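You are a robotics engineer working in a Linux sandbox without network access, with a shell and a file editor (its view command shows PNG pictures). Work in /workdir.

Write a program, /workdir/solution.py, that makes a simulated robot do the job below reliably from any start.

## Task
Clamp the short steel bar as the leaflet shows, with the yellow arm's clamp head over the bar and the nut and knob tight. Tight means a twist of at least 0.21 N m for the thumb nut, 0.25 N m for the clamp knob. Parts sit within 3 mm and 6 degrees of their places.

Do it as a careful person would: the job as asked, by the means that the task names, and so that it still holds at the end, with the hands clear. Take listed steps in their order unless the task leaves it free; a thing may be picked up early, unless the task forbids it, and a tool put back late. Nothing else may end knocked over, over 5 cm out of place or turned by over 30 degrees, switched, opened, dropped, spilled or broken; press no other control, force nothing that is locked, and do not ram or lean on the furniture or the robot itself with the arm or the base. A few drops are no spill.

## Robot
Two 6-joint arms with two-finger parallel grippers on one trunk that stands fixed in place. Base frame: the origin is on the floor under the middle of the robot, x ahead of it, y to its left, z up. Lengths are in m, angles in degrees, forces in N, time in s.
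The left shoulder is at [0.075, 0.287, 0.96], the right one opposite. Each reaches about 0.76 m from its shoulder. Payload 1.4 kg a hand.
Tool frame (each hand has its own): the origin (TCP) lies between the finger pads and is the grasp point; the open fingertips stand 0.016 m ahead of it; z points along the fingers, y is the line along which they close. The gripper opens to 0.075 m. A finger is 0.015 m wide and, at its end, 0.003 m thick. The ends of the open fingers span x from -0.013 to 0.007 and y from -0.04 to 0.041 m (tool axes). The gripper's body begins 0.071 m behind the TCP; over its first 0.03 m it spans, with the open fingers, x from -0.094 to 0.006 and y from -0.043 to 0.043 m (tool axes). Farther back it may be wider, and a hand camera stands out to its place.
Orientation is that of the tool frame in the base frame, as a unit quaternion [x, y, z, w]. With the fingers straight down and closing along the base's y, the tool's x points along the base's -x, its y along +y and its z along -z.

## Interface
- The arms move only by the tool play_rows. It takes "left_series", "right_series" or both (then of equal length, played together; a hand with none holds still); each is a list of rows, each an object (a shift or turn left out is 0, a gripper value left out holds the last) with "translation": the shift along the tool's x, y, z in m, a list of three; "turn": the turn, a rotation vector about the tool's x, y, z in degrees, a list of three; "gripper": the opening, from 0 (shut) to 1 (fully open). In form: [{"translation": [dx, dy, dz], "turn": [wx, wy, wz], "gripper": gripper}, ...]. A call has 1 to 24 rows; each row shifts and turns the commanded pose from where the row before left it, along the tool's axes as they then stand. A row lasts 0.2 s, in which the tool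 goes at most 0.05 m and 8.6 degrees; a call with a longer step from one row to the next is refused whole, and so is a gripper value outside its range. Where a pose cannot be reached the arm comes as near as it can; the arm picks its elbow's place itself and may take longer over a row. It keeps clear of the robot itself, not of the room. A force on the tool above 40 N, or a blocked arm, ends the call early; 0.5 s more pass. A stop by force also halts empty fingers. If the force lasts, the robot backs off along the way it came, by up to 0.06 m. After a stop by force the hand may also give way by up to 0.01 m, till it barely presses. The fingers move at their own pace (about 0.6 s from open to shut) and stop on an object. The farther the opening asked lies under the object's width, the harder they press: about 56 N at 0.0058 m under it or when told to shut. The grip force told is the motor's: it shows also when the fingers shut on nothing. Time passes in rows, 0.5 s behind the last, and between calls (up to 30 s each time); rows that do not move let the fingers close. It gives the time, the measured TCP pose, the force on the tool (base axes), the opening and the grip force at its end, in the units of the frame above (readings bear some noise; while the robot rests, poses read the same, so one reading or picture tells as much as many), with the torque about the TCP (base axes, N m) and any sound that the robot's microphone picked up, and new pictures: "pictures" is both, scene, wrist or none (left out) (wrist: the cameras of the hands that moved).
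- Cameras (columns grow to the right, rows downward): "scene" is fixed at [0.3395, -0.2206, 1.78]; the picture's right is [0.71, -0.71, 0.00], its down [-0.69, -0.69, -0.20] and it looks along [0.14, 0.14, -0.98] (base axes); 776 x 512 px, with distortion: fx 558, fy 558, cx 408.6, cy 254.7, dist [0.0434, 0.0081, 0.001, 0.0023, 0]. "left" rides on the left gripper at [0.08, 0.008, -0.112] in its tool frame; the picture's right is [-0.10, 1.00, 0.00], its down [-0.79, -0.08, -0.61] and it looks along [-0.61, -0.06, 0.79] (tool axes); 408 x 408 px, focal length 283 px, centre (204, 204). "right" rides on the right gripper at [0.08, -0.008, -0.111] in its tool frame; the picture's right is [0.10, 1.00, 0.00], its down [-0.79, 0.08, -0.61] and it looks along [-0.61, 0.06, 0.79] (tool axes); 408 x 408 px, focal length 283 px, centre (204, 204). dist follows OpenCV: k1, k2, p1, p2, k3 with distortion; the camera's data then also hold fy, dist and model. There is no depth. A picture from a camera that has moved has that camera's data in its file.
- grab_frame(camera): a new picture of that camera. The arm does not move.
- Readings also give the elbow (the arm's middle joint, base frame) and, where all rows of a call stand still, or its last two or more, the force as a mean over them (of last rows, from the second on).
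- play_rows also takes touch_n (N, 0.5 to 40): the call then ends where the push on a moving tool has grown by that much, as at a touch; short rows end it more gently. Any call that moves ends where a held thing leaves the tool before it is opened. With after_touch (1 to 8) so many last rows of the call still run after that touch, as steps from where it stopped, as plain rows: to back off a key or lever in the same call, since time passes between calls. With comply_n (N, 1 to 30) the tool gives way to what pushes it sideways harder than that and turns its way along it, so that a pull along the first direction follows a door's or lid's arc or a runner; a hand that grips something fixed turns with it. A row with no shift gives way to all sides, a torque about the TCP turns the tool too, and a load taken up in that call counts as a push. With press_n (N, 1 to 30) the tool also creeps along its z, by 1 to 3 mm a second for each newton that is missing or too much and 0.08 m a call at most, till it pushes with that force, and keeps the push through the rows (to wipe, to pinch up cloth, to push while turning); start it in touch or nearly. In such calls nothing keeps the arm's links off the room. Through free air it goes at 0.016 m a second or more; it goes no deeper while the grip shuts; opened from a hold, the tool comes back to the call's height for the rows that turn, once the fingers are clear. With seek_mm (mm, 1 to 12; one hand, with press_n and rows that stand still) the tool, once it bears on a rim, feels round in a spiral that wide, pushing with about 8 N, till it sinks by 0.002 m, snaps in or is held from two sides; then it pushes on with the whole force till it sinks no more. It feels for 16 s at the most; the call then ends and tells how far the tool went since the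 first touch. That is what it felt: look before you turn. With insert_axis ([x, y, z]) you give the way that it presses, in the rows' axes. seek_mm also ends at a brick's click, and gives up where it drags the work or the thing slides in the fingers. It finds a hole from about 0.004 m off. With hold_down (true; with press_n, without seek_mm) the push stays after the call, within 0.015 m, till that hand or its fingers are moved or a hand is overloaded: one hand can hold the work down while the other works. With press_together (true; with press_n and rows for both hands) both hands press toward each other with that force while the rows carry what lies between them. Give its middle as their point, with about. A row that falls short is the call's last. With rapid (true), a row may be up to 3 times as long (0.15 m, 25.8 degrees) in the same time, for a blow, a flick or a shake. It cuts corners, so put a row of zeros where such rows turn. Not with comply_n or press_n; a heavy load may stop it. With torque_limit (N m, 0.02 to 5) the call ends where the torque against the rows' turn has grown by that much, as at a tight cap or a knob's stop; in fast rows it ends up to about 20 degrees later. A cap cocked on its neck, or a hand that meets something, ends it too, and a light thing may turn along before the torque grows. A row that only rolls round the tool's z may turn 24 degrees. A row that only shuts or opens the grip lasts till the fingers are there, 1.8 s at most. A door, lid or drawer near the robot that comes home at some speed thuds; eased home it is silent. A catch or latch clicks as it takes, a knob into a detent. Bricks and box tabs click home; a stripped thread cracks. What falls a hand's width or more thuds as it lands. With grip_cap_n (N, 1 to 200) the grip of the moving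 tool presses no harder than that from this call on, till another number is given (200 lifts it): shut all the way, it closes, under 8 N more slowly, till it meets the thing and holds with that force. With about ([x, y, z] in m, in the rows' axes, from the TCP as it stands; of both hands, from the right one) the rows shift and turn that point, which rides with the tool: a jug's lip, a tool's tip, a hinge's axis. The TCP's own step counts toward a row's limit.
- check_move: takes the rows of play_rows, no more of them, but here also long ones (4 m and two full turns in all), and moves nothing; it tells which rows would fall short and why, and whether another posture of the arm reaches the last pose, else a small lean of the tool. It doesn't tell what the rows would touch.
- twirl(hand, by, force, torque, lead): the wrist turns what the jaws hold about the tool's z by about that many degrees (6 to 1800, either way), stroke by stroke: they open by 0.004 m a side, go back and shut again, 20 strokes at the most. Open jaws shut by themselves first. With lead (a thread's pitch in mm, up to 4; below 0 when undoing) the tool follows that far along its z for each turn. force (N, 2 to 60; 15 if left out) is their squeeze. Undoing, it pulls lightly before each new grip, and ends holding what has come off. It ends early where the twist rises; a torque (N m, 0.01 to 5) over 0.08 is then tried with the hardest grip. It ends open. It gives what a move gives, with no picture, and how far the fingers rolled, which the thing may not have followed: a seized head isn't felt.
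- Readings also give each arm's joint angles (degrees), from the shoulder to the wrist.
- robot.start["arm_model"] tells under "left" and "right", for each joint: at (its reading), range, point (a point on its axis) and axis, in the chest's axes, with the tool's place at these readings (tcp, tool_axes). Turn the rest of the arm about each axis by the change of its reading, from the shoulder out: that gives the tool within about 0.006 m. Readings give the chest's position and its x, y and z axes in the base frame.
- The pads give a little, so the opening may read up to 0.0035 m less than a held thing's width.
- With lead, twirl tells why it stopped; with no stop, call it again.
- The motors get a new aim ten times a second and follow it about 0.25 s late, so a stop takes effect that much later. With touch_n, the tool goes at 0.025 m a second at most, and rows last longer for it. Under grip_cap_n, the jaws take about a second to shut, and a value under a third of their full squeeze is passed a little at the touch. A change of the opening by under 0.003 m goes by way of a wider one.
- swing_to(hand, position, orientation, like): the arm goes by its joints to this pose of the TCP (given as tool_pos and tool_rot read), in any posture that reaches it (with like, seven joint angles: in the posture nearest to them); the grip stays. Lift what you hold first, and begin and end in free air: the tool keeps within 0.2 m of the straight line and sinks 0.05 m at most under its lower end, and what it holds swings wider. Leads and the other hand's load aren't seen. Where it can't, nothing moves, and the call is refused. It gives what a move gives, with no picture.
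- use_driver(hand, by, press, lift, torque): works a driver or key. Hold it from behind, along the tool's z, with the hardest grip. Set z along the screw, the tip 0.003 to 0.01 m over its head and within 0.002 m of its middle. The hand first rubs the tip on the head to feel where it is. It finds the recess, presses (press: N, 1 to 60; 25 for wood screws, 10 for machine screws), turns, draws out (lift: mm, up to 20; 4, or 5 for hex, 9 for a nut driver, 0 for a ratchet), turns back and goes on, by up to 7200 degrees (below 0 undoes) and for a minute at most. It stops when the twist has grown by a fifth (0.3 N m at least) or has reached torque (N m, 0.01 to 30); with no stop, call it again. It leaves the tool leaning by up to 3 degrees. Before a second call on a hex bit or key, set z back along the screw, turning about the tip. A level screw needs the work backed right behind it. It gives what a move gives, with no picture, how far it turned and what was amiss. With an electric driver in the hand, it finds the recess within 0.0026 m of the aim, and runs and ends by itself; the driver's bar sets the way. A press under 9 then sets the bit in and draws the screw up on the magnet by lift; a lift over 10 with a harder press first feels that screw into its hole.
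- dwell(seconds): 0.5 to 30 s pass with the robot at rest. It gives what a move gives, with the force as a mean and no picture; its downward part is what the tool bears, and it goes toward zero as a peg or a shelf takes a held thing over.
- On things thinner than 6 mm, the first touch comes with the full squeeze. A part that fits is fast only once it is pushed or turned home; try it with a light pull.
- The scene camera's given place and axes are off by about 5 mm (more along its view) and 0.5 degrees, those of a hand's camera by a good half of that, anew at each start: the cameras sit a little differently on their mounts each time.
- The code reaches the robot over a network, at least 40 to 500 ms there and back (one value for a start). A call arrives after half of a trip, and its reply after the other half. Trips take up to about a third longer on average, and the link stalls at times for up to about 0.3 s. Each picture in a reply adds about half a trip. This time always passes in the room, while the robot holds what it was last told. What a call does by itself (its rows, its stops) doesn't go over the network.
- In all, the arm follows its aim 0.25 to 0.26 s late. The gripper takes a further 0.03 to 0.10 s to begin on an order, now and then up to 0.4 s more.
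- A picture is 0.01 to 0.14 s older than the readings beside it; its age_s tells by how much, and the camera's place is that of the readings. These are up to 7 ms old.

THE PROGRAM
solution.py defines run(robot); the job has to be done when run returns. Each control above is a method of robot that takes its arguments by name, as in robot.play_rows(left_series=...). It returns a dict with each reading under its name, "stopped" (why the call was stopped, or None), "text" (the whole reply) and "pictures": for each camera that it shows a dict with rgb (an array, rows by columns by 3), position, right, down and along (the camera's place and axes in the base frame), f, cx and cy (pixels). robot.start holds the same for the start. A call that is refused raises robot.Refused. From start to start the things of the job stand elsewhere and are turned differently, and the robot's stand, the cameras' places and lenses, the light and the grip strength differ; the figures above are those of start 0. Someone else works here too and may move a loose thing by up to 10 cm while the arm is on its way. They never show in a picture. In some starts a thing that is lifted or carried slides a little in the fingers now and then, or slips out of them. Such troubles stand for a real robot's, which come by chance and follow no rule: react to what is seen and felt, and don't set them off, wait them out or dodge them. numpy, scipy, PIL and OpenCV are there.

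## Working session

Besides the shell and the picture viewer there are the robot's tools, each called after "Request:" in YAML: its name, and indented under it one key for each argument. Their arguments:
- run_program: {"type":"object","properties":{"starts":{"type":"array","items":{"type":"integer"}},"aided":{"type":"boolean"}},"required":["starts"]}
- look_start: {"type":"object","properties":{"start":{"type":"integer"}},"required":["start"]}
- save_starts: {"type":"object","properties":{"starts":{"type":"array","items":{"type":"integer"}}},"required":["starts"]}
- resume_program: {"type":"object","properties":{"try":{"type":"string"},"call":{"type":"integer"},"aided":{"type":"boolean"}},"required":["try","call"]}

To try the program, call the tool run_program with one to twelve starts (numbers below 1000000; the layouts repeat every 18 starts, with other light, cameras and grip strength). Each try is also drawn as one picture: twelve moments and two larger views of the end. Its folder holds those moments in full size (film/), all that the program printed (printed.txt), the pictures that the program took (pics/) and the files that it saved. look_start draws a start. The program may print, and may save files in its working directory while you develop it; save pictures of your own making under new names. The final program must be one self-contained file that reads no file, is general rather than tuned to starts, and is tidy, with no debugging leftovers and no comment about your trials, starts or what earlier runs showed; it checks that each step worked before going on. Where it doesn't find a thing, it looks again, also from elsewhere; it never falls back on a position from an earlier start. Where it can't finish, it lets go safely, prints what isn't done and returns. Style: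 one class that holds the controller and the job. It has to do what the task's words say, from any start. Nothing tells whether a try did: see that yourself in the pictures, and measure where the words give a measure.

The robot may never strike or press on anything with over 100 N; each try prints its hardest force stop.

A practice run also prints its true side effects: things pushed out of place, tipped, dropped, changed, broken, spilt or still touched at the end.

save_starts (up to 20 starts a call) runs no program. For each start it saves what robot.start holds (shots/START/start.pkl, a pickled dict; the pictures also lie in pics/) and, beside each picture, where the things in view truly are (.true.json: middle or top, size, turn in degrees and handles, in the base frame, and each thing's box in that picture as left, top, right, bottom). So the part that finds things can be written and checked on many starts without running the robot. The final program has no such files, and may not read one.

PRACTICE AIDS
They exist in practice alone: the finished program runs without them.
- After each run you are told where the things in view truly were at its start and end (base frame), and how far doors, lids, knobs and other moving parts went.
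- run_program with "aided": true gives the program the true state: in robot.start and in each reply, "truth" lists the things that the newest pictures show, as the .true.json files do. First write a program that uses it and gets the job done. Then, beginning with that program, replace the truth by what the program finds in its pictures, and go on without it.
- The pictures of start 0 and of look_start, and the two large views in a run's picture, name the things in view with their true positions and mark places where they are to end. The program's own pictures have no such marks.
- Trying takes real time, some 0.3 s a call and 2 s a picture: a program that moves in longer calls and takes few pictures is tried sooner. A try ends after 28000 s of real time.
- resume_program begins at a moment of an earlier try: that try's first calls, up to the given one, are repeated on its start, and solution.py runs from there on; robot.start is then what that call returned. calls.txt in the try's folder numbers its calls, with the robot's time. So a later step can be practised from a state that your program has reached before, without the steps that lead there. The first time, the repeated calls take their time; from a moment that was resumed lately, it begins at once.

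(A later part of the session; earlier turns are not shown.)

```bash
cd /workdir && sed -n 1,450p src/e*.py
```

```text
# ---------------------------------------------------------------- the controller and the job

BENCH_HEIGHT = 740
HOVER = 45
FIRST_STROKE = 80
# Where to try a close fit next: along the line of sight, which is the least certain, and across it.
HOPS = [(0, 0), (-1.4, 0), (1.4, 0), (0, 1), (0, -1), (-2.8, 0), (2.8, 0), (-1.4, -1), (1.4, 1), (-4.2, 0), (4.2, 0)]
TIGHT = 0.48  # N m as the wrist reads it, with its own friction
# What an arm's readings may be off by: joint zeros, sag, backlash, its base, its camera's mount, and the rest.
ARM_DOUBT = [[1.6] * 6, [0, 0.25, 0.25, 0.25, 0.15, 0], [0.06] + [0.04] * 5, [0.4] * 3 + [3] * 3,
             [0.25] * 3 + [2, 2, 3.2], [0.15] * 3 + [0.7] * 3]
BACKLASH = np.array([-0.14, -0.04, 0, -0.03, -0.07, -0.03])
EXACT = spread(0.02, 0.05)


class Trouble(Exception):
    """A step that did not work out."""


class Dropped(Trouble):
    """A part has left the fingers."""


class Stuck(Trouble):
    """A part that is still in the fingers does not go where it belongs."""


class BarClamp:
    def __init__(self, robot):
        self.robot = robot
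        self.fixture = shift(z=BENCH_HEIGHT)
        self.errors = np.zeros((13, 6))
        self.doubt = np.diag(np.ravel([[0.1, 0.1, 10, 60, 60, 15]] + 2 * ARM_DOUBT) ** 2 + 1e-8)
        self.hands = [self.new_hand("left", 1, 1), self.new_hand("right", -1, 7)]
        self.take(robot.start)
        self.frame = []
        self.carriage = None
        self.station = PARKED
        kinds = part_kinds()
        self.parts = [Record(name=name, kind=kinds[name], pose=None, last=None, seated=False, astray=False)
                      for name in ["vee block", *kinds]]

    def new_hand(self, name, side, row):
        start = self.robot.start
        points = 1000 * (np.array(start["arm_model"][name]["point"]) + start["chest position"])
        shoulder, tool = shift(*points[0, :2], points[1, 2]), self.told_tool(start, name)
        angles = angles_for(inv(shoulder) @ tool)
        return Record(name=name, side=side, row=row, shoulder=shoulder, angles=angles, aim=angles, lash=np.zeros(6),
                      mount=inv(tool) @ view_of(start["pictures"][name]).told, view=None, held=None, parked=False,
                      placed=False, shunned=[], push=np.zeros(6))

    def part(self, name):
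        return next(p for p in self.parts if p.name == name)

    def other(self, hand):
        return self.hands[hand is self.hands[0]]

    # ------------------------------------------------------------ where the hands truly are

    @staticmethod
    def told_tool(reply, name):
        return pose(Rotation.from_quat(reply[name + "_tool_rot"]).as_matrix(), 1000 * np.array(reply[name + "_tool_pos"]))

    def take(self, reply):
        """Takes in a reply; what was learnt of an arm's passing error fades as the arm moves."""
        self.reply = reply
        for hand in self.hands:
            picture = reply["pictures"].get(hand.name)
            hand.view = picture and view_of(picture)
            tool = hand.view.told @ inv(hand.mount) if picture else self.told_tool(reply, hand.name)
            angles = angles_for(inv(hand.shoulder) @ tool)
            moved, hand.angles = angles - hand.angles, angles
            hand.lash = np.clip(hand.lash + moved / 0.15, -1, 1)
            hand.opening = 1000 * reply[hand.name + "_width"]
            keep, passing = np.exp(-norm(moved) / 30 - 0.03 * (norm(moved) > 0.2)), 6 * (hand.row + 5) + np.arange(6)
            self.errors[hand.row + 5] *= keep
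            self.doubt[passing] *= keep
            self.doubt[:, passing] *= keep
            self.doubt[passing, passing] += (1 - keep ** 2) * np.square(ARM_DOUBT[5])
        return reply

    def base(self):
        return inv(twisted(self.fixture, self.errors[0]))

    def shoulder(self, hand):
        return self.base() @ twisted(hand.shoulder, self.errors[hand.row + 3])

    def misreading(self, hand, angles):
        zeros, sag, lash = self.errors[hand.row:hand.row + 3]
        return zeros + sag * leverage(frames(angles), 2 * Z) + (lash + BACKLASH) * hand.lash

    def tool(self, hand, angles=None):
        """The true pose of a hand's tool in the fixture's frame."""
        angles = hand.angles if angles is None else angles
        return twisted(self.shoulder(hand) @ frames(angles + self.misreading(hand, angles))[-1], self.errors[hand.row + 5])

    def mount(self, hand):
        return twisted(hand.mount, self.errors[hand.row + 4])

    def camera(self, hand):
        return self.tool(hand) @ self.mount(hand)

    def angles(self, hand, tool):
        """The readings at which the tool truly has this pose."""
        true = angles_for(inv(self.shoulder(hand)) @ twisted(tool, -self.errors[hand.row + 5]))
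        return np.clip(true - self.misreading(hand, true), *RANGES.T)

    def sensitivity(self, hand, where):
        """How a body's pose, as the hand's camera sees it, changes with each of the errors."""
        back, chain, H = inv(where), frames(hand.angles), np.zeros((13, 6, 6))
        shoulder, tool, camera = (-adjoint(back @ T) for T in (self.shoulder(hand), self.tool(hand), self.camera(hand)))
        joints = tool @ jacobian(chain)
        H[0] = adjoint(back)
        H[hand.row:hand.row + 6] = joints, joints * leverage(chain, 2 * Z), joints * hand.lash, shoulder, camera, tool
        return np.hstack(H)

    def learn(self, hand, found, where, leeway=EXACT):
        """A Kalman step from a fitted body that is known to stand at `where`, give or take `leeway`."""
        before, hand.placed = self.errors.copy(), True
        for _ in range(2):
            H = self.sensitivity(hand, where)
            gain = self.doubt @ H.T @ found.info @ inv(np.eye(6) + (H @ self.doubt @ H.T + leeway) @ found.info)
            miss = twist_between(inv(self.camera(hand)) @ where, found.pose) + H @ (self.errors - before).ravel()
            self.errors = before + (gain @ miss).reshape(before.shape)
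        self.doubt = self.doubt - gain @ H @ self.doubt
        self.doubt = (self.doubt + self.doubt.T) / 2

    # ------------------------------------------------------------ seeing

    def bodies(self, but=None):
        """All that stands on the bench, as (solids, pose) pairs."""
        every = [(self.frame, np.eye(4))] + [(p.kind.solids, p.pose) for p in self.parts if p.pose is not None]
        every += [(CARRIAGE, self.carriage)] if self.carriage is not None else []
        return [(solids, T) for solids, T in every if but is None or solids is not but[0] or T is not but[1]]

    def own_bodies(self, hand, load=True):
        """The hand and its load, in its camera's axes."""
        own = [(finger_solids(hand.opening, "hand", 0.8) + PALM, inv(self.mount(hand)))]
        return own + ([(hand.held.part.kind.solids, hand.held.seen)] if hand.held and load else [])

    def surroundings(self, hand, but=None, load=True):
        back, bodies = inv(self.camera(hand)), self.bodies(but) + [(TRUNK, self.base())]
        return [(solids, back @ T) for solids, T in bodies] + self.own_bodies(hand, load)

    def view(self, hand):
        if hand.view is None:
            self.take({**self.reply, "pictures": self.robot.grab_frame(camera=hand.name)["pictures"]})
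        return hand.view

    def masks(self, hand):
        view = self.view(hand)
        if not hasattr(view, "masks"):
            hidden = silhouette(view, self.own_bodies(hand), 3)
            view.masks = {name: mask & ~hidden for name, mask in colour_masks(view).items()} | {"any": ~hidden}
        return view.masks

    def sight(self, hand, solids, where, leeway, search=0, instead=None):
        """Fits a body that stands near `where` to the hand's picture."""
        view, H, camera = self.view(hand), self.sensitivity(hand, where), self.camera(hand)
        others = self.surroundings(hand, instead or (solids, where))
        return fit(view, solids, inv(camera) @ where, H @ self.doubt @ H.T + leeway, others, camera[2, :3], search)

    def sight_fingers(self, hand):
        """Learns how the camera sits on its mount from where the fingers show."""
        rows = 6 * (hand.row + 4) + np.arange(6)
        mount = self.mount(hand)
        H = -adjoint(mount) @ np.eye(self.errors.size)[rows]
        doubt = H @ self.doubt @ H.T + spread(0.2, 0.7)
        shield = [([box((-100, 14), (-90, 90), (-105, -52), "hand", 200)], inv(mount))]
        found = fit(self.view(hand), finger_solids(hand.opening, "finger"), inv(mount), doubt, shield,
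                    self.camera(hand)[2, :3], 3)
        if found and found.share > 0.15:
            gain = self.doubt @ H.T @ found.info @ inv(np.eye(6) + doubt @ found.info)
            self.errors += (gain @ twist_between(inv(mount), found.pose)).reshape(-1, 6)
            self.doubt = self.doubt - gain @ H @ self.doubt

    def sight_fixture(self, hand):
        """Puts the hand's place right by the fixture, if enough of that is in view."""
        where = np.eye(4)
        for search in (0, 5):
            view, H, camera = self.view(hand), self.sensitivity(hand, where), self.camera(hand)
            found = fit(view, self.frame, inv(camera), H @ self.doubt @ H.T + spread(0.1, 0.5),
                        self.surroundings(hand)[1:], camera[2, :3], search)
            if found is None or found.edge.weight.sum() < 50:
                return False
            if found.share > (0.33 if search else 0.45) and found.matched > 30:
                self.learn(hand, found, where)
                return True
        return False

    def find_fixture(self):
        solids = FIXTURE + carriage_solids(PARKED)
        for hand in self.hands:
            self.sight_fingers(hand)
        turns = [(hand, None) for hand in self.hands] + [(hand, swing * hand.side) for swing in (-30, 5, -55, 35)
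                                                         for hand in self.hands]
        for hand, swing in turns:
            if swing is not None:
                self.travel(hand, self.tool(hand, np.array([swing, 5, 62, 93, 0, 0])), opening=75, least=280)
            view, camera = self.view(hand), self.camera(hand)
            score, guess = guess_fixture(view, self.masks(hand), camera)
            found = score > 12 and fit(view, solids, inv(camera) @ guess, spread(3, (10, 10, 14), shift(-60, 60, 70)),
                                       self.own_bodies(hand), camera[2, :3], 6)
            if found and found.share > 0.42 and found.matched > 120:
                where = camera @ found.pose
                self.fixture = self.fixture @ pose(Z * heading(where[:3, 0]), (*where[:2, 3], 0))
                self.frame = solids
                return self.learn(hand, found, np.eye(4))
        raise Trouble("the fixture was not found")

    @staticmethod
    def leeway(part, where, turn, move):
        """How far a part that lies on a level face may be off."""
        spin = 0.01 if part.kind.round and abs(where[2, 2]) > 0.9 else turn
        return spread((0.3, 0.3, spin), (move, move, 0.3), pose(where[:3, :3].T, part.kind.middle))

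    def levelled(self, hand, part, where, found):
        """The pose `where`, slid and turned on its level to where a fit has found the part."""
        seen, middle = self.camera(hand) @ found.pose, part.kind.middle
        result = pose(Z * heading((seen @ inv(where))[:3, 0])) @ where
        result[:2, 3] += (carry(seen, middle) - carry(result, middle))[:2]
        return result

    def coverage(self, hand, part, seen):
        """Which pixels a part should fill, and the share of them that show its colour."""
        view, masks = self.view(hand), self.masks(hand)
        rows, columns = np.nonzero(silhouette(view, [(part.kind.solids[:1 if part.name == "index pin" else 9], seen)]))
        pick = slice(None, None, 1 + len(rows) // 300)
        rays = rays_through(view, np.c_[columns, rows][pick])
        clear = cast([(part.kind.solids, seen)], rays)[0] < cast(self.surroundings(hand, (part.kind.solids, part.pose)), rays)[0]
        clear &= masks["any"][rows, columns][pick]
        return Record(rows=rows, columns=columns, clear=clear.mean() if len(rows) else 0,
                      share=masks[part.kind.colour][rows, columns][pick][clear].mean() if clear.any() else 0)

    def try_pose(self, hand, part, where, turn, move, search):
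        """Fits a part near a pose; gives the fit if both its edges and its colour agree."""
        found = self.sight(hand, part.kind.solids, where, self.leeway(part, where, turn, move), search,
                           (part.kind.solids, part.pose))
        if found is None or found.share < 0.28 * part.kind.contrast or found.matched < 5:
            return None
        found.cover, found.where = self.coverage(hand, part, found.pose), self.levelled(hand, part, where, found)
        return found if part.name == "ram" or found.cover.share > 0.55 and found.cover.clear > 0.25 else None

    def accept(self, hand, part, found):
        self.learn(hand, found, found.where, self.leeway(part, found.where, 20, 20))
        part.pose = self.levelled(hand, part, found.where, found)

    def track(self, hand, part, move=4):
        """Looks whether a part is still where it was, and puts its place right."""
        found = self.try_pose(hand, part, part.pose, 4, move, 3)
        if found:
            self.accept(hand, part, found)
        return bool(found)

    @staticmethod
    def lose(part, where):
        part.pose, part.last = None, where[:3, 3] * (1, 1, 0)

    @staticmethod
    def floor(point):
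        return PLATE_TOP if -190 < point[0] < 90 and abs(point[1]) < 135 else 0

    def spot(self, hand, part):
        """Searches the hand's picture for a part, by patches of its colour."""
        view, masks, camera, kind = self.view(hand), self.masks(hand), self.camera(hand), part.kind
        holder = self.part("holder").pose
        if part.name in ("index pin", "ram") and holder is not None:
            for x in (-30, 30):
                seat = holder @ shift(x, 0, 2 if part.name == "index pin" else 0)
                taken = any(p.pose is not None and norm(p.pose[:2, 3] - seat[:2, 3]) < 10 for p in self.parts)
                found = not taken and self.try_pose(hand, part, seat, 0, 1.5, 0)
                if found:
                    return self.accept(hand, part, found)
        if part.name in ("index pin", "ram") and not part.astray:
            return None
        known = self.surroundings(hand)
        seen = masks["any"] & ~silhouette(view, [([s for s in solids if s.colour in (kind.colour, "red", "yellow")], T)
                                                 for solids, T in known], 2)
        mask = masks[kind.colour] & seen
        if kind.colour == "steel":
            mask &= masks["bright"] | ~silhouette(view, known[:1], 4)
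        mask = cv2.morphologyEx(mask.astype(np.uint8), cv2.MORPH_OPEN, np.ones((3, 3)))
        _, labels, stats, centres = cv2.connectedComponentsWithStats(mask)
        sides, guesses = np.sort(kind.size), []
        for label in 1 + np.argsort(-stats[1:, 4])[:12]:
            point = on_level(view, camera, centres[label:label + 1], sides[0] / 2)[0]
            point = on_level(view, camera, centres[label:label + 1], sides[0] / 2 + self.floor(point))[0]
            area = stats[label, 4] * (carry(inv(camera), point)[2] / view.f) ** 2
            if (0.3 * sides[0] * sides[1] < area < 2.2 * sides[1] * sides[2] and abs(point[0] + 50) < 510
                    and -260 < point[1] < 300 and (part.astray or not self.floor(point))):
                guesses += self.guesses(hand, part, labels == label, seen, point)
        best = None
        for overlap, where in sorted(guesses, key=lambda g: -g[0])[:6 if part.astray else 3]:
            found = overlap > 0.4 and self.try_pose(hand, part, where, 12, 4, 0)
            if found:
                found.score = found.share / kind.contrast + found.cover.share + overlap + 0.1 * (found.where[2, 2] > 0.9)
                best = found if found.score > (best.score if best else 1.75) else best
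        if best:
            self.accept(hand, part, best)

    def guesses(self, hand, part, patch, seen, point):
        """Ways that a part may lie near a point, each with how well it then covers a patch of the picture."""
        view, camera, kind = self.view(hand), self.camera(hand), part.kind
        centre, guesses = np.argwhere(patch).mean(0)[::-1], []
        for rest in kind.rests if part.astray else kind.rests[:1]:
            upright = abs(rest[2, 2]) > 0.9
            for yaw in [0] if kind.round and upright else range(0, 180 if upright else 360, 15):
                where = pose(Z * yaw) @ rest
                where[:3, 3] += (*(point - carry(where, kind.middle))[:2], self.floor(point))
                shape = silhouette(view, [(kind.solids, inv(camera) @ where)]) & seen
                if shape.any():
                    moments = cv2.moments(shape.view(np.uint8))
                    ends = np.array([centre, (moments["m10"] / moments["m00"], moments["m01"] / moments["m00"])])
                    where[:3, 3] += np.subtract(*on_level(view, camera, ends, point[2]))
                    shape = silhouette(view, [(kind.solids, inv(camera) @ where)]) & seen
                    guesses.append(((shape & patch).sum() / (shape | patch).sum(), where))
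        return guesses

    def scan(self, hand):
        """Looks over the whole picture: the fixture, loose parts that have been moved, and those still missing."""
        if not self.sight_fixture(hand) and not hand.placed:
            return
        for part in self.parts:
            if part.pose is not None and not part.seated:
                cover = self.coverage(hand, part, inv(self.camera(hand)) @ part.pose)
                if (cover.clear > 0.6 and len(cover.rows) > 150 and cover.share < 0.35 and part.name != "ram"
                        and not self.track(hand, part, 8)):
                    self.lose(part, part.pose)
        held = [h.held.part for h in self.hands if h.held]
        for part in reversed(self.parts):
            if part.pose is None and not any(part is p for p in held):
                self.spot(hand, part)

    def look_at(self, point, distance, hands=None, skip=0):
        """Brings a camera to where it sees a point from above, clear of the fingers, and scans the picture."""
        ray = pose(Y * -18)[:3, 2]
        options = []
        for hand in hands or self.hands:
            swing = heading(point - self.shoulder(hand)[:3, 3])
            tools = np.array([pose(Z * (swing + turn), point) @ pose(Y * (180 - lean)) @ pose(at=-distance * ray - hand.mount[:3, 3])
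                              for turn in range(-60, 61, 20) for lean in range(-20, 60, 10)])
            costs = self.costs(hand, tools, 75, point, margin=25) + 0.5 * hand.parked
            options += [(cost, hand, tool) for cost, tool in zip(costs, tools) if cost < np.inf]
        if options:
            _, hand, tool = sorted(options, key=lambda o: o[0])[min(skip, len(options) - 1)]
            self.travel(hand, tool, opening=75)
            self.scan(hand)
            return hand

    def search(self, parts, near=None):
        """Looks round the bench, nearest places first, till the parts are found."""
        places = [np.array([x, y, 0]) for y in (0, -110, 120) for x in (-310, 200, -60)]
        if near is not None:
            places = [near] + sorted(places, key=lambda p: norm(p - near))
        for distance, skip in ((340, 0), (270, 6)):
            for place in places:
                if all(p.pose is not None for p in parts):
                    return
                self.look_at(place, distance, skip=skip)
        missing = [p.name for p in parts if p.pose is None]
        if missing:
            raise Trouble("not found: " + ", ".join(missing))

    # ------------------------------------------------------------ planning

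    def obstacles(self, hand, but=None):
        other = self.other(hand)
        return self.bodies(but) + [(BENCH, np.eye(4)), (TRUNK, self.base())] + [(HAND, self.tool(other))] * other.parked

    def gaps(self, hand, tools, opening, but=None, load=None):
        """For each tool pose, how much room the hand and its load have."""
        balls = hand_balls(opening)
        if load is not None:
            balls = np.vstack([balls, np.c_[load, np.zeros(len(load))]])
        points = carry(tools, balls[:, :3])
        gaps = room(points, self.obstacles(hand, but)) - balls[:, 3]
        if but is not None:
            gaps = np.minimum(gaps, np.where(balls[:, 3] > 20, room(points, [but]) - balls[:, 3], 60))
        behind = (145 + 0.5 * points[..., 2] - points[..., 1]) * 0.9 - balls[:, 3]
        behind = np.where((points[..., 2] < 300) & (np.abs(points[..., 0] + 120) < 360), behind, 60)
        return gaps.min(1), behind.min(1)

    def costs(self, hand, tools, opening, target, but=None, rises=(0,), margin=0):
        """How awkward each tool pose is for work on a target; infinite where it is out of reach or has no room."""
        costs = 4 * (1 + tools[:, 2, 2]) + 3 * tools[:, 2, 1] ** 2
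        for rise in rises:
            angles = angles_for(inv(self.shoulder(hand)) @ shift(z=rise) @ tools) - self.errors[hand.row]
            slack = np.minimum(angles - RANGES[:, 0] - (0, 0, 14, 0, 0, 0), RANGES[:, 1] - angles)
            strain = (np.exp(-np.maximum(slack, 0) / (5, 5, 16, 4, 10, 10)) * (2, 2, 4, 1, 2, 1.5)).sum(1)
            costs += np.where(slack.min(1) > 0, (strain + 0.3 * (angles[:, 5] / 90) ** 2) / len(rises), np.inf)
            able = np.flatnonzero(costs < np.inf)
            if len(able):
                gaps, behind = self.gaps(hand, shift(z=rise) @ tools[able], opening, but)
                costs[able] += np.where(gaps > margin - 0.5, np.exp(-(gaps - margin) / 2.5) * 1.5, np.inf)
                costs[able] += np.maximum(15 + margin - behind, 0) / 10
                body = off_body(hand.shoulder @ frames(angles[able])[-1])
                costs[able] += np.where(body > 2, 6 * np.exp(-body / 7), np.inf)
                sight = np.linspace(target, carry(shift(z=rise) @ tools[able], hand.mount[None, :3, 3])[:, 0], 8)
                costs[able] += 4 * (room(sight, [(TRUNK, self.base())]).min(0) < 12)
        for shunned in hand.shunned:
            apart = (tools - shunned)[:, :3] / (0.5, 0.5, 0.5, 40)
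            costs += 6 * np.exp(-(apart ** 2).sum((1, 2)))
        return costs

    def grasps(self, hand, part, where, slack, rises=(0, HOVER), sweep=0):
        """For each way of holding a part that lies at `where`: the least cost, and the part's turn that has it.

        With a sweep, the hand must also be able to turn the part clockwise by so many degrees."""
        kind, costs = part.kind, np.zeros((len(part.kind.grips), len(part.kind.turns)))
        for width in {g.width for g in kind.grips}:
            index = [i for i, g in enumerate(kind.grips) if g.width == width]
            tools = (where @ kind.turns)[None] @ np.array([kind.grips[i].tool for i in index])[:, None]
            costs[index] = self.costs(hand, tools.reshape(-1, 4, 4), width + slack, carry(where, kind.middle),
                                      (kind.solids, where), rises).reshape(len(index), -1)
        costs = np.mean([np.roll(costs, k, 1) for k in range(1 + sweep // 10)], 0)
        return costs.min(1), costs.argmin(1)

    def plan(self, part, goal, sweep=0):
        """The next move of a part: straight to its goal, or to a place from where it can be taken there."""
        rest, part.pose = part.pose, None
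        try:
            here = [self.grasps(hand, part, rest, 22) for hand in self.hands]
            there = [self.grasps(hand, part, goal, 10, sweep=sweep) for hand in self.hands]
            ends = [(goal, there, 0)]
            if min((a[0] + 1.5 * b[0]).min() for a, b in zip(here, there)) > 1.5 * min(b[0].min() for b in there) + 5:
                for x, y in STAGING:
                    for yaw in [0] if part.kind.round else range(0, 180, 30):
                        where = pose(Z * yaw, (x, y, self.floor((x, y))))
                        if part.name != "index pin" and room(carry(where, part.kind.corners), self.bodies()[1:]).min() > 25:
                            between = [self.grasps(hand, part, where, 22) for hand in self.hands]
                            ends.append((where, between, 3 + min((a[0] + 1.5 * b[0]).min() for a, b in zip(between, there))))
        finally:
            part.pose = rest
        moves = []
        for where, ending, later in ends:
            for hand, start, end in zip(self.hands, here, ending):
                costs = start[0] + end[0] * (1.5 if where is goal else 0.5) + later
                i = costs.argmin()
                moves.append(Record(cost=costs[i], hand=hand, grip=part.kind.grips[i], turn=part.kind.turns[start[1][i]],
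                                    target=where @ part.kind.turns[end[1][i]], direct=where is goal))
        move = min(moves, key=lambda m: m.cost)
        if move.cost == np.inf:
            raise Trouble(f"no hand can take the {part.name} to its place")
        return move

    # ------------------------------------------------------------ moving

    def play(self, hand, path, opening=None, picture=False, **options):
        """Sends the arm's aim through a list of joint angles, one to a row."""
        poses = frames([hand.aim, *path])[-1]
```

```bash
cd /workdir && sed -n 451,900p src/e*.py
```

```text
        rows = [row for A, B in zip(poses, poses[1:]) for row in rows_between(A, B)] + [{}] * picture
        if opening is not None:
            rows[0]["gripper"] = float(np.clip(opening / 75, 0, 1))
        hand.aim, hand.parked = path[-1], False
        for i in range(0, len(rows), 24):
            self.take(self.robot.play_rows(**{hand.name + "_series": rows[i:i + 24]}, **options,
                                           pictures="wrist" if picture and i + 24 >= len(rows) else "none"))
            if self.reply["stopped"] or "out of reach" in self.reply["text"]:
                self.anchor(hand)
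                self.check_grip(hand)
                return False
        return True

    def check_grip(self, hand, seen=True):
        held = hand.held
        if held and (not seen or abs(hand.opening - held.grip.width + 1.5) > 4):
            self.lose(held.part, self.load(hand))
            hand.held, held.part.astray = None, True
            self.jaws(hand, 75)
            raise Dropped(f"the {held.part.name} slipped out of the fingers")

    def anchor(self, hand):
        """Sets the arm's aim to where the arm is, after a call that has left the aim unknown."""
        T = hand.shoulder @ frames(hand.angles)[-1]
        hand.aim = hand.angles
        with suppress(self.robot.Refused):
            self.take(self.robot.swing_to(hand=hand.name, position=(T[:3, 3] / 1000).tolist(),
                                          orientation=Rotation.from_matrix(T[:3, :3]).as_quat().tolist()))

    def lead(self, hand, angles, force=0 * Z, torque=0 * Z):
        """The aim at which the soft arm, in this posture, carries its load and pushes with a force and a torque."""
        weight, back = hand.held.part.kind.weight if hand.held else 0, self.shoulder(hand)[:3, :3].T
        return angles + SOFTNESS * leverage(frames(angles), back @ (force + weight * Z), back @ torque)

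    def glide(self, hand, stops, pace, force=0 * Z, **options):
        """Moves through joint angles at so many mm a row at the most, easing in and out."""
        path = [hand.angles]
        for stop in stops:
            path += list(np.linspace(path[-1], stop, 2 + int(np.abs(stop - path[-1]).max() / 3))[1:])
        poses = frames(path)[-1]
        steps = np.array([twist_between(A, B) for A, B in zip(poses, poses[1:])])
        way = np.r_[0, np.cumsum(np.maximum(norm(steps[:, 3:], axis=1) / pace, norm(steps[:, :3], axis=1) / 7.5) + 1e-9)]
        count = int(way[-1] + 2) if way[-1] > 1 else 1
        speeds = np.minimum(1, np.minimum(np.arange(count) + 1, count - np.arange(count)) / 2)
        marks = np.r_[0, np.cumsum(speeds) / speeds.sum() * way[-1]]
        path = np.array([np.interp(marks, way, joint) for joint in np.array(path).T]).T
        drag, aims = np.zeros(6), []
        for before, angles in zip(path, path[1:]):
            drag = np.clip(drag + 3 * (angles - before) * FRICTION, -0.85 * FRICTION, 0.85 * FRICTION)
            aims.append(self.lead(hand, angles, force) + drag)
        hand.push = np.zeros(6)
        return self.play(hand, aims, **options)

    def line(self, hand, start, end):
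        """Joint angles along a straight way of the tool."""
        twist = twist_between(start, end)
        count = 1 + int(max(norm(twist[3:]) / 20, norm(twist[:3]) / 5))
        return [self.angles(hand, twisted(start, twist * (i + 1) / count)) for i in range(count)]

    def slide(self, hand, tool, pace=12, **options):
        return self.glide(hand, self.line(hand, self.tool(hand), tool), pace, **options)

    def travel(self, hand, tool, opening=None, least=0, parking=False):
        """Takes a hand up, over all that is in the way, and down to a pose; the other hand makes way first."""
        other = self.other(hand)
        if not other.parked and not parking:
            self.park(other)
        start, width = self.tool(hand), max(hand.opening, opening or 0)
        load = carry(self.mount(hand) @ hand.held.seen, hand.held.part.kind.corners) if hand.held else None
        ways = []
        for height in range(least, 381, 20):
            first, second = (shift(z=max(0, height - T[2, 3])) @ T for T in (start, tool))
            up, down = self.line(hand, start, first), self.line(hand, tool, second)
            across = np.linspace(up[-1], down[-1], 2 + int(np.abs(up[-1] - down[-1]).max() / 3))
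            gaps = self.gaps(hand, np.array([self.tool(hand, angles) for angles in across]), width, load=load)
            gap = np.min([*gaps, off_body(hand.shoulder @ frames(across)[-1])])
            ways.append((min(gap, 22), -height, up + down[::-1] + [self.angles(hand, tool)]))
            if gap >= 22:
                break
        return self.glide(hand, max(ways, key=lambda w: w[:2])[2], 30 if hand.held else 42, opening=opening,
                          picture=not parking)

    def park(self, hand):
        rest = self.tool(hand, np.array([25 * hand.side, -5, 85, 93, 0, 0]))
        self.travel(hand, rest, least=0 if self.frame else 280, parking=True)
        hand.parked = True

    def coax(self, hand, tool, force=0 * Z, **options):
        """One step toward a pose: a faint tremor, and more push for each joint that has stayed stuck."""
        before, target = hand.angles, self.angles(hand, tool)
        miss = target - before
        aim = self.lead(hand, target, force) + np.clip(0.5 * miss, -0.6 * FRICTION, 0.6 * FRICTION) + hand.push
        went = self.play(hand, [aim + 0.4 * FRICTION, aim - 0.3 * FRICTION, aim], **options)
        left = target - hand.angles
        stuck = np.abs(left - miss) < 0.3 * np.abs(miss)
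        hand.push = np.clip(hand.push + 0.35 * left + stuck * 0.3 * FRICTION * np.tanh(left / 0.3),
                            -2 * FRICTION, 2 * FRICTION)
        return went

    def settle(self, hand, tool, level=0.7, upright=1.5, tries=8):
        """Coaxes the sticky joints to a pose, to within so many mm on the level and upright."""
        for attempt in range(tries + 1):
            now = self.tool(hand)
            off = now[:3, 3] - tool[:3, 3]
            if norm(off[:2]) < level and abs(off[2]) < upright and norm(twist_between(now, tool)[:3]) < 1.2:
                return True
            if attempt == tries or not self.coax(hand, tool):
                return False

    def jaws(self, hand, opening, **options):
        self.take(self.robot.play_rows(**{hand.name + "_series": [{"gripper": float(np.clip(opening / 75, 0, 1))}]},
                                       pictures="none", **options))

    # ------------------------------------------------------------ picking

    def sight_load(self, hand):
        """Finds how the held part lies in the fingers."""
        self.check_grip(hand)
        held, view = hand.held, self.view(hand)
        pads, others = inv(self.mount(hand) @ held.taken) @ pose(at=PAD), self.surroundings(hand, load=False)
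        same, slid = (fit(view, held.part.kind.solids, held.taken, spread(turn, move, pads), others,
                          self.camera(hand)[2, :3], search)
                      for turn, move, search in (((0.5, 0.8, 0.5), 0.8, 0), ((1, 7, 1), (4, 0.5, 4), 5)))
        if same and slid and slid.merit > 1.25 * same.merit + 3 and slid.share > same.share:
            held.seen = held.taken = slid.pose
        elif same:
            held.seen = same.pose

    def pick(self, part, move):
        """Takes a part up as planned; False if it is not where it was, or does not stay in the fingers."""
        hand, opening = move.hand, move.grip.width + 22
        planned = part.pose @ move.turn @ move.grip.tool
        hand.shunned.append(planned)
        self.travel(hand, shift(z=HOVER) @ planned, opening)
        self.scan(hand)
        for height in (HOVER, 14, 0):
            if height < HOVER:
                self.slide(hand, shift(z=height + 3) @ tool)
                self.settle(hand, shift(z=height) @ tool, 2.5 if height else 1.2, 3 if height else 1.5)
                self.sight_fixture(hand)
            if (part.pose is not None and not self.track(hand, part, 6 if height == HOVER else 2)
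                    and self.coverage(hand, part, inv(self.camera(hand)) @ part.pose).clear > 0.4):
                self.lose(part, part.pose)
            tool = None if part.pose is None else part.pose @ move.turn @ move.grip.tool
            if tool is None or norm(tool[:3, 3] - planned[:3, 3]) > 20 or norm(twist_between(tool, planned)[:3]) > 15:
                self.slide(hand, shift(z=HOVER - height) @ self.tool(hand))
                return False
        self.settle(hand, tool, 1.5, 1.5, tries=4)
        self.jaws(hand, 0)
        pads = pose(at=PAD)
        miss = twist_between(self.tool(hand) @ pads, tool @ pads) * (0, 1, 0, 1, 0, 1)
        grasp = twisted(pads, miss) @ inv(move.grip.tool @ pads)
        taken = inv(self.mount(hand)) @ grasp
        hand.held = Record(part=part, grip=move.grip, home=part.pose @ move.turn, taken=taken, seen=taken)
        part.pose = None
        self.slide(hand, shift(z=HOVER) @ self.tool(hand), picture=True)
        self.sight_load(hand)
        return True

    # ------------------------------------------------------------ placing

    def load(self, hand):
        """Where the held part is."""
        return self.camera(hand) @ hand.held.seen

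    def holding(self, hand, where):
        """The tool's pose that has the held part at `where`."""
        return where @ inv(self.mount(hand) @ hand.held.seen)

    def observe(self, hand):
        self.sight_fixture(hand)
        self.sight_load(hand)

    def poise(self, hand, where, level=0.6):
        """Brings the held part to a pose in free air near by, by sight."""
        off = (where - self.load(hand))[:3, 3]
        if norm(off) > 3:
            self.slide(hand, self.holding(hand, shift(z=1.5) @ where), 6)
        self.settle(hand, self.holding(hand, where), 1.5, 2)
        self.observe(hand)
        self.settle(hand, self.holding(hand, where), level, 1.5)

    def bring(self, hand, where):
        self.travel(hand, self.holding(hand, where))
        self.observe(hand)

    def height(self, hand, goal):
        return (self.load(hand) - goal)[2, 3]

    def scrub(self, hand, goal, depth, steps, press):
        """Presses the held part down lightly and urges it this way and that; True once it has sunk to a depth."""
        for step in range(steps):
            off = (self.load(hand) - goal)[:3, 3]
            if off[2] < depth:
                return True
            aside = pose(Z * 137.5 * step)[:3, 0] * 0.3 * step
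            way = (aside - off) * (1, 1, 0)
            self.coax(hand, self.holding(hand, shift(*aside[:2], off[2] - 1) @ goal),
                      (0.5 + 0.15 * step) * way / max(norm(way), 1) - (press + 0.2 * step) * Z)
        return self.height(hand, goal) < depth

    def hops(self, hand, goal):
        """The goal, and poses beside it where it may truly lie."""
        sight = pose(Z * heading((goal - self.camera(hand))[:3, 3]))
        return [shift(*carry(sight, (*hop, 0))) @ goal for hop in HOPS]

    def sink(self, hand, goal, mouth):
        """Lowers the held part into a close fit that begins so far above its goal; gives the goal as it was felt."""
        for hop, aim in enumerate(self.hops(hand, goal)):
            if hop:
                self.poise(hand, shift(z=mouth + 3) @ aim)
            self.slide(hand, self.holding(hand, shift(z=mouth - 5) @ aim), 2, force=-0.5 * Z)
            if self.scrub(hand, aim, mouth - 2.4, 6, 2):
                return shift(*(self.load(hand) - goal)[:2, 3]) @ goal
            self.slide(hand, shift(z=5) @ self.tool(hand), 4)
        raise Stuck(f"the {hand.held.part.name} does not go in")

    def bear(self, hand, goal):
        """Takes the held part the last of the way down."""
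        self.slide(hand, self.holding(hand, shift(z=-2) @ goal), 3, force=-0.5 * Z)
        for push in (1, 2, 3, 4):
            if self.height(hand, goal) > 1:
                self.coax(hand, self.holding(hand, goal), -push * Z)
        self.observe(hand)

    def set_down(self, hand, goal):
        self.bring(hand, shift(z=22) @ goal)
        self.poise(hand, shift(z=4) @ goal, 1)
        self.bear(hand, goal)

    def insert(self, hand, goal, mouths, drop=0):
        """Takes the held part through the mouths of its fits to its goal, or to where it can drop the last bit."""
        self.bring(hand, shift(z=mouths[0] + 22) @ goal)
        self.poise(hand, shift(z=mouths[0] + 3) @ goal)
        for mouth in mouths:
            goal = self.sink(hand, goal, mouth)
        self.bear(hand, shift(z=drop) @ goal)
        if self.height(hand, goal) > drop + 2.5:
            raise Stuck(f"the {hand.held.part.name} does not go home")

    def lay_bar(self, hand, goal):
        """Brings the bar down beside the end stop, then along to it, and into the vees."""
        self.bring(hand, shift(0, 4, 30) @ goal)
        self.poise(hand, shift(0, 4, 4) @ goal, 1)
        self.poise(hand, shift(z=3) @ goal)
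        self.bear(hand, goal)

    def put_back(self, hand):
        """Sets the held part down where it was taken from."""
        held = hand.held
        self.slide(hand, shift(z=HOVER) @ self.tool(hand))
        if held.part.name in ("index pin", "ram") and held.home[2, 2] > 0.9 and not held.part.astray:
            with suppress(Stuck):
                self.insert(hand, held.home, [32 - held.home[2, 3]])
        else:
            self.set_down(hand, held.home)
        self.release(hand)

    def sits(self, hand, part, goal):
        """Looks whether a part that has been let go lies at its goal."""
        middle = pose(at=part.kind.middle)
        part.pose = goal
        found = self.sight(hand, part.kind.solids, goal, spread(3, 2, middle), 3)
        if found is None or found.share < 0.28 * part.kind.contrast:
            return False
        off = twist_between(goal @ middle, self.camera(hand) @ found.pose @ middle)
        return norm(off[:3]) < 4 and norm(off[3:]) < 2.6

    def release(self, hand):
        """Eases the arm, opens the fingers and lifts them clear."""
        held, hand.held = hand.held, None
        held.part.pose = self.camera(hand) @ held.seen
        self.let_go(hand, held.grip.width + 18)

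    def let_go(self, hand, opening):
        self.play(hand, [hand.angles])
        self.jaws(hand, opening)
        self.slide(hand, shift(z=HOVER) @ self.tool(hand), picture=True)
        self.sight_fixture(hand)

    def reach(self, hand, tool, opening):
        """Brings the open fingers down round a thing that is fast on the fixture."""
        self.travel(hand, shift(z=HOVER) @ tool, opening)
        self.sight_fixture(hand)
        self.slide(hand, shift(z=14) @ tool)
        self.settle(hand, shift(z=12) @ tool, 2.5, 3)
        self.sight_fixture(hand)
        self.slide(hand, shift(z=2) @ tool, picture=True)

    def gauge(self, hand, solids, where, axis):
        """The pose of a thing that can only have moved along one axis; as it was, if the thing is not made out."""
        self.sight_fixture(hand)
        leeway = spread((0.3, 0.3, 0.01), 0.4 + 1.6 * axis)
        found = self.sight(hand, solids, where, leeway, 3)
        if not found or found.share < 0.25:
            return where
        self.learn(hand, found, where, leeway)
        return pose(at=axis * (self.camera(hand) @ found.pose - where)[:3, 3]) @ where

    # ------------------------------------------------------------ screwing

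    def swing(self, hand, axis, tool, angle, **options):
        """Turns the hand about the upright axis of a pose, till it stands so many degrees clockwise from `tool`."""
        now = wrapped(-heading((self.tool(hand) @ inv(tool))[:3, 0]) - 90) + 90
        angles = np.linspace(now, angle, 2 + int(abs(angle - now) / 10))[1:]
        return self.glide(hand, [self.angles(hand, axis @ pose(Z * -a) @ inv(axis) @ tool) for a in angles], 30, **options)

    def start_thread(self, hand, goal):
        """Sets the held nut or knob on the top of its thread and turns it till a light pull no longer lifts it."""
        self.bring(hand, shift(z=30) @ goal)
        for aim in self.hops(hand, goal):
            self.poise(hand, shift(z=4) @ aim)
            self.scrub(hand, aim, 0.3, 7, 1.5)
            tool = self.holding(hand, shift(z=self.height(hand, aim)) @ aim)
            self.swing(hand, aim, tool, FIRST_STROKE, force=-1.5 * Z)
            before = self.tool(hand)
            self.play(hand, [self.lead(hand, hand.angles, 3.5 * Z)] * 3)
            if (self.tool(hand) - before)[2, 3] < 1.5:
                return self.play(hand, [self.angles(hand, before)])
            self.swing(hand, aim, shift(z=8) @ tool, 0)
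        raise Stuck(f"the {hand.held.part.name} does not take on its thread")

    def stroke_plan(self, part):
        """The hand, its grip and the angle that suit best for turning a part on its thread."""
        options = []
        for hand in self.hands:
            for sweep in (40, 60, 90, 120, 150, 160):
                costs, turns = self.grasps(hand, part, part.pose, 20, (0, -9), sweep)
                i = costs.argmin()
                options.append(Record(cost=costs[i] + 300 / sweep + hand.parked, hand=hand, sweep=sweep,
                                      width=part.kind.grips[i].width, tool=part.kind.turns[turns[i]] @ part.kind.grips[i].tool))
        best = min(options, key=lambda o: o.cost)
        if best.cost == np.inf:
            raise Trouble(f"no hand can turn the {part.name}")
        return best

    def cinch(self, hand):
        """Twists harder and harder till the wrist has twice felt the full torque."""
        felt = 0
        for torque in np.arange(0.4, 1.45, 0.1):
            if not self.play(hand, [self.lead(hand, hand.angles, torque=-torque * Z)] * 3):
                return False
            felt = felt + 1 if self.reply[hand.name + "_moment"][2] > TIGHT else 0
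            if felt == 2:
                return True
        return False

    def tighten(self, part, seat):
        """Runs a part down its thread stroke by stroke, and cinches it on its seat."""
        stroke, snug = self.stroke_plan(part), False
        hand, opening = stroke.hand, stroke.width + 20
        self.reach(hand, part.pose @ stroke.tool, opening)
        for _ in range(4500 // stroke.sweep):
            part.pose = self.gauge(hand, part.kind.solids, part.pose, Z)
            tool = part.pose @ stroke.tool
            self.settle(hand, tool, 2, 1.5, 3)
            self.jaws(hand, 0, grip_cap_n=200 if snug else 15)
            if snug and self.cinch(hand):
                self.let_go(hand, opening)
                if abs(part.pose[2, 3] - seat) > 2.5:
                    raise Trouble(f"the {part.name} is tight before it has reached its seat")
                return
            snug = not snug and not self.swing(hand, part.pose, tool, stroke.sweep, force=-0.5 * Z, torque_limit=0.2)
            self.jaws(hand, opening, grip_cap_n=200)
            self.swing(hand, part.pose, tool, 0, picture=True)
        raise Trouble(f"the {part.name} does not get tight")

    # ------------------------------------------------------------ the job

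    def move_part(self, part, move, put, how):
        """Makes one planned move; True if the part then sits at its goal."""
        hand = move.hand
        if not self.pick(part, move):
            return False
        try:
            put(hand, move.target, *how) if move.direct else self.set_down(hand, move.target)
        except Stuck:
            self.put_back(hand)
            return False
        self.release(hand)
        if move.direct and self.sits(hand, part, move.target):
            return True
        part.pose, part.astray = move.target, True
        if move.direct or not self.track(hand, part):
            self.lose(part, move.target)
        return False

    def install(self, part, goal, put, *how, sweep=0):
        """Fetches a part and puts it at its goal; begins again where it is lost, dropped or badly seated."""
        for hand in self.hands:
            hand.shunned = []
        for _ in range(10):
            self.search([part], part.last)
            move = self.plan(part, goal, sweep)
            try:
                part.seated = self.move_part(part, move, put, how)
            except Dropped:
                self.scan(move.hand)
            if part.seated:
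                return
        raise Trouble(f"the {part.name} is not in its place")

    def screw_on(self, part, top, seat):
        self.install(part, top, self.start_thread, sweep=FIRST_STROKE)
        self.tighten(part, seat)

    def drag_arm(self, hand, tool):
        """Moves the gripped arm along the bridge to its station, with as much force as its friction asks for."""
        push = 4 * np.sign(-self.carriage[0, 3])
        for _ in range(20):
            way, before = -self.carriage[0, 3], self.tool(hand)
            if abs(way) < 0.4:
                return
            if abs(way) > 25:
                self.slide(hand, shift(-3 * np.sign(way)) @ tool, 8, force=push * X)
            else:
                self.coax(hand, shift(np.clip(way, -5, 5)) @ before, push * X)
            self.carriage = shift((self.tool(hand) - before)[0, 3]) @ self.carriage
            self.carriage = self.gauge(hand, CARRIAGE, self.carriage, X)
            left = -self.carriage[0, 3]
            if left * way < 0:
                push *= -0.7
            elif abs(way - left) < 0.4 * min(abs(way), 5):
                push = np.clip(push + np.sign(left) * (0.5 + 0.15 * min(abs(left), 5)), -15, 15)

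    def slide_arm(self):
        """Takes the yellow arm by its beam and slides it between the white marks."""
        tools = np.array([grip(HANDLE, closing, lean, 23).tool for closing in (0, 180) for lean in LEANS])
        for _ in range(4):
            self.frame, costs = FIXTURE, 0
            for x in (0, self.station / 2, self.station):
                self.carriage = shift(x)
                costs += np.array([self.costs(hand, shift(x) @ tools, 45, HANDLE + x * X, rises=(0, HOVER))
                                   for hand in self.hands])
            side, best = np.unravel_index(costs.argmin(), costs.shape)
            hand = self.hands[side]
            self.reach(hand, self.carriage @ tools[best], 45)
            self.carriage = self.gauge(hand, CARRIAGE, self.carriage, X)
            self.settle(hand, self.carriage @ tools[best], 1.5, 2)
            self.jaws(hand, 0)
            self.drag_arm(hand, tools[best])
            self.let_go(hand, 45)
            self.station, self.carriage = self.gauge(hand, CARRIAGE, self.carriage, X)[0, 3], None
            self.frame = FIXTURE + carriage_solids(self.station)
            if abs(self.station) < 1:
                return
        raise Trouble("the clamp arm is not between its marks")
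```

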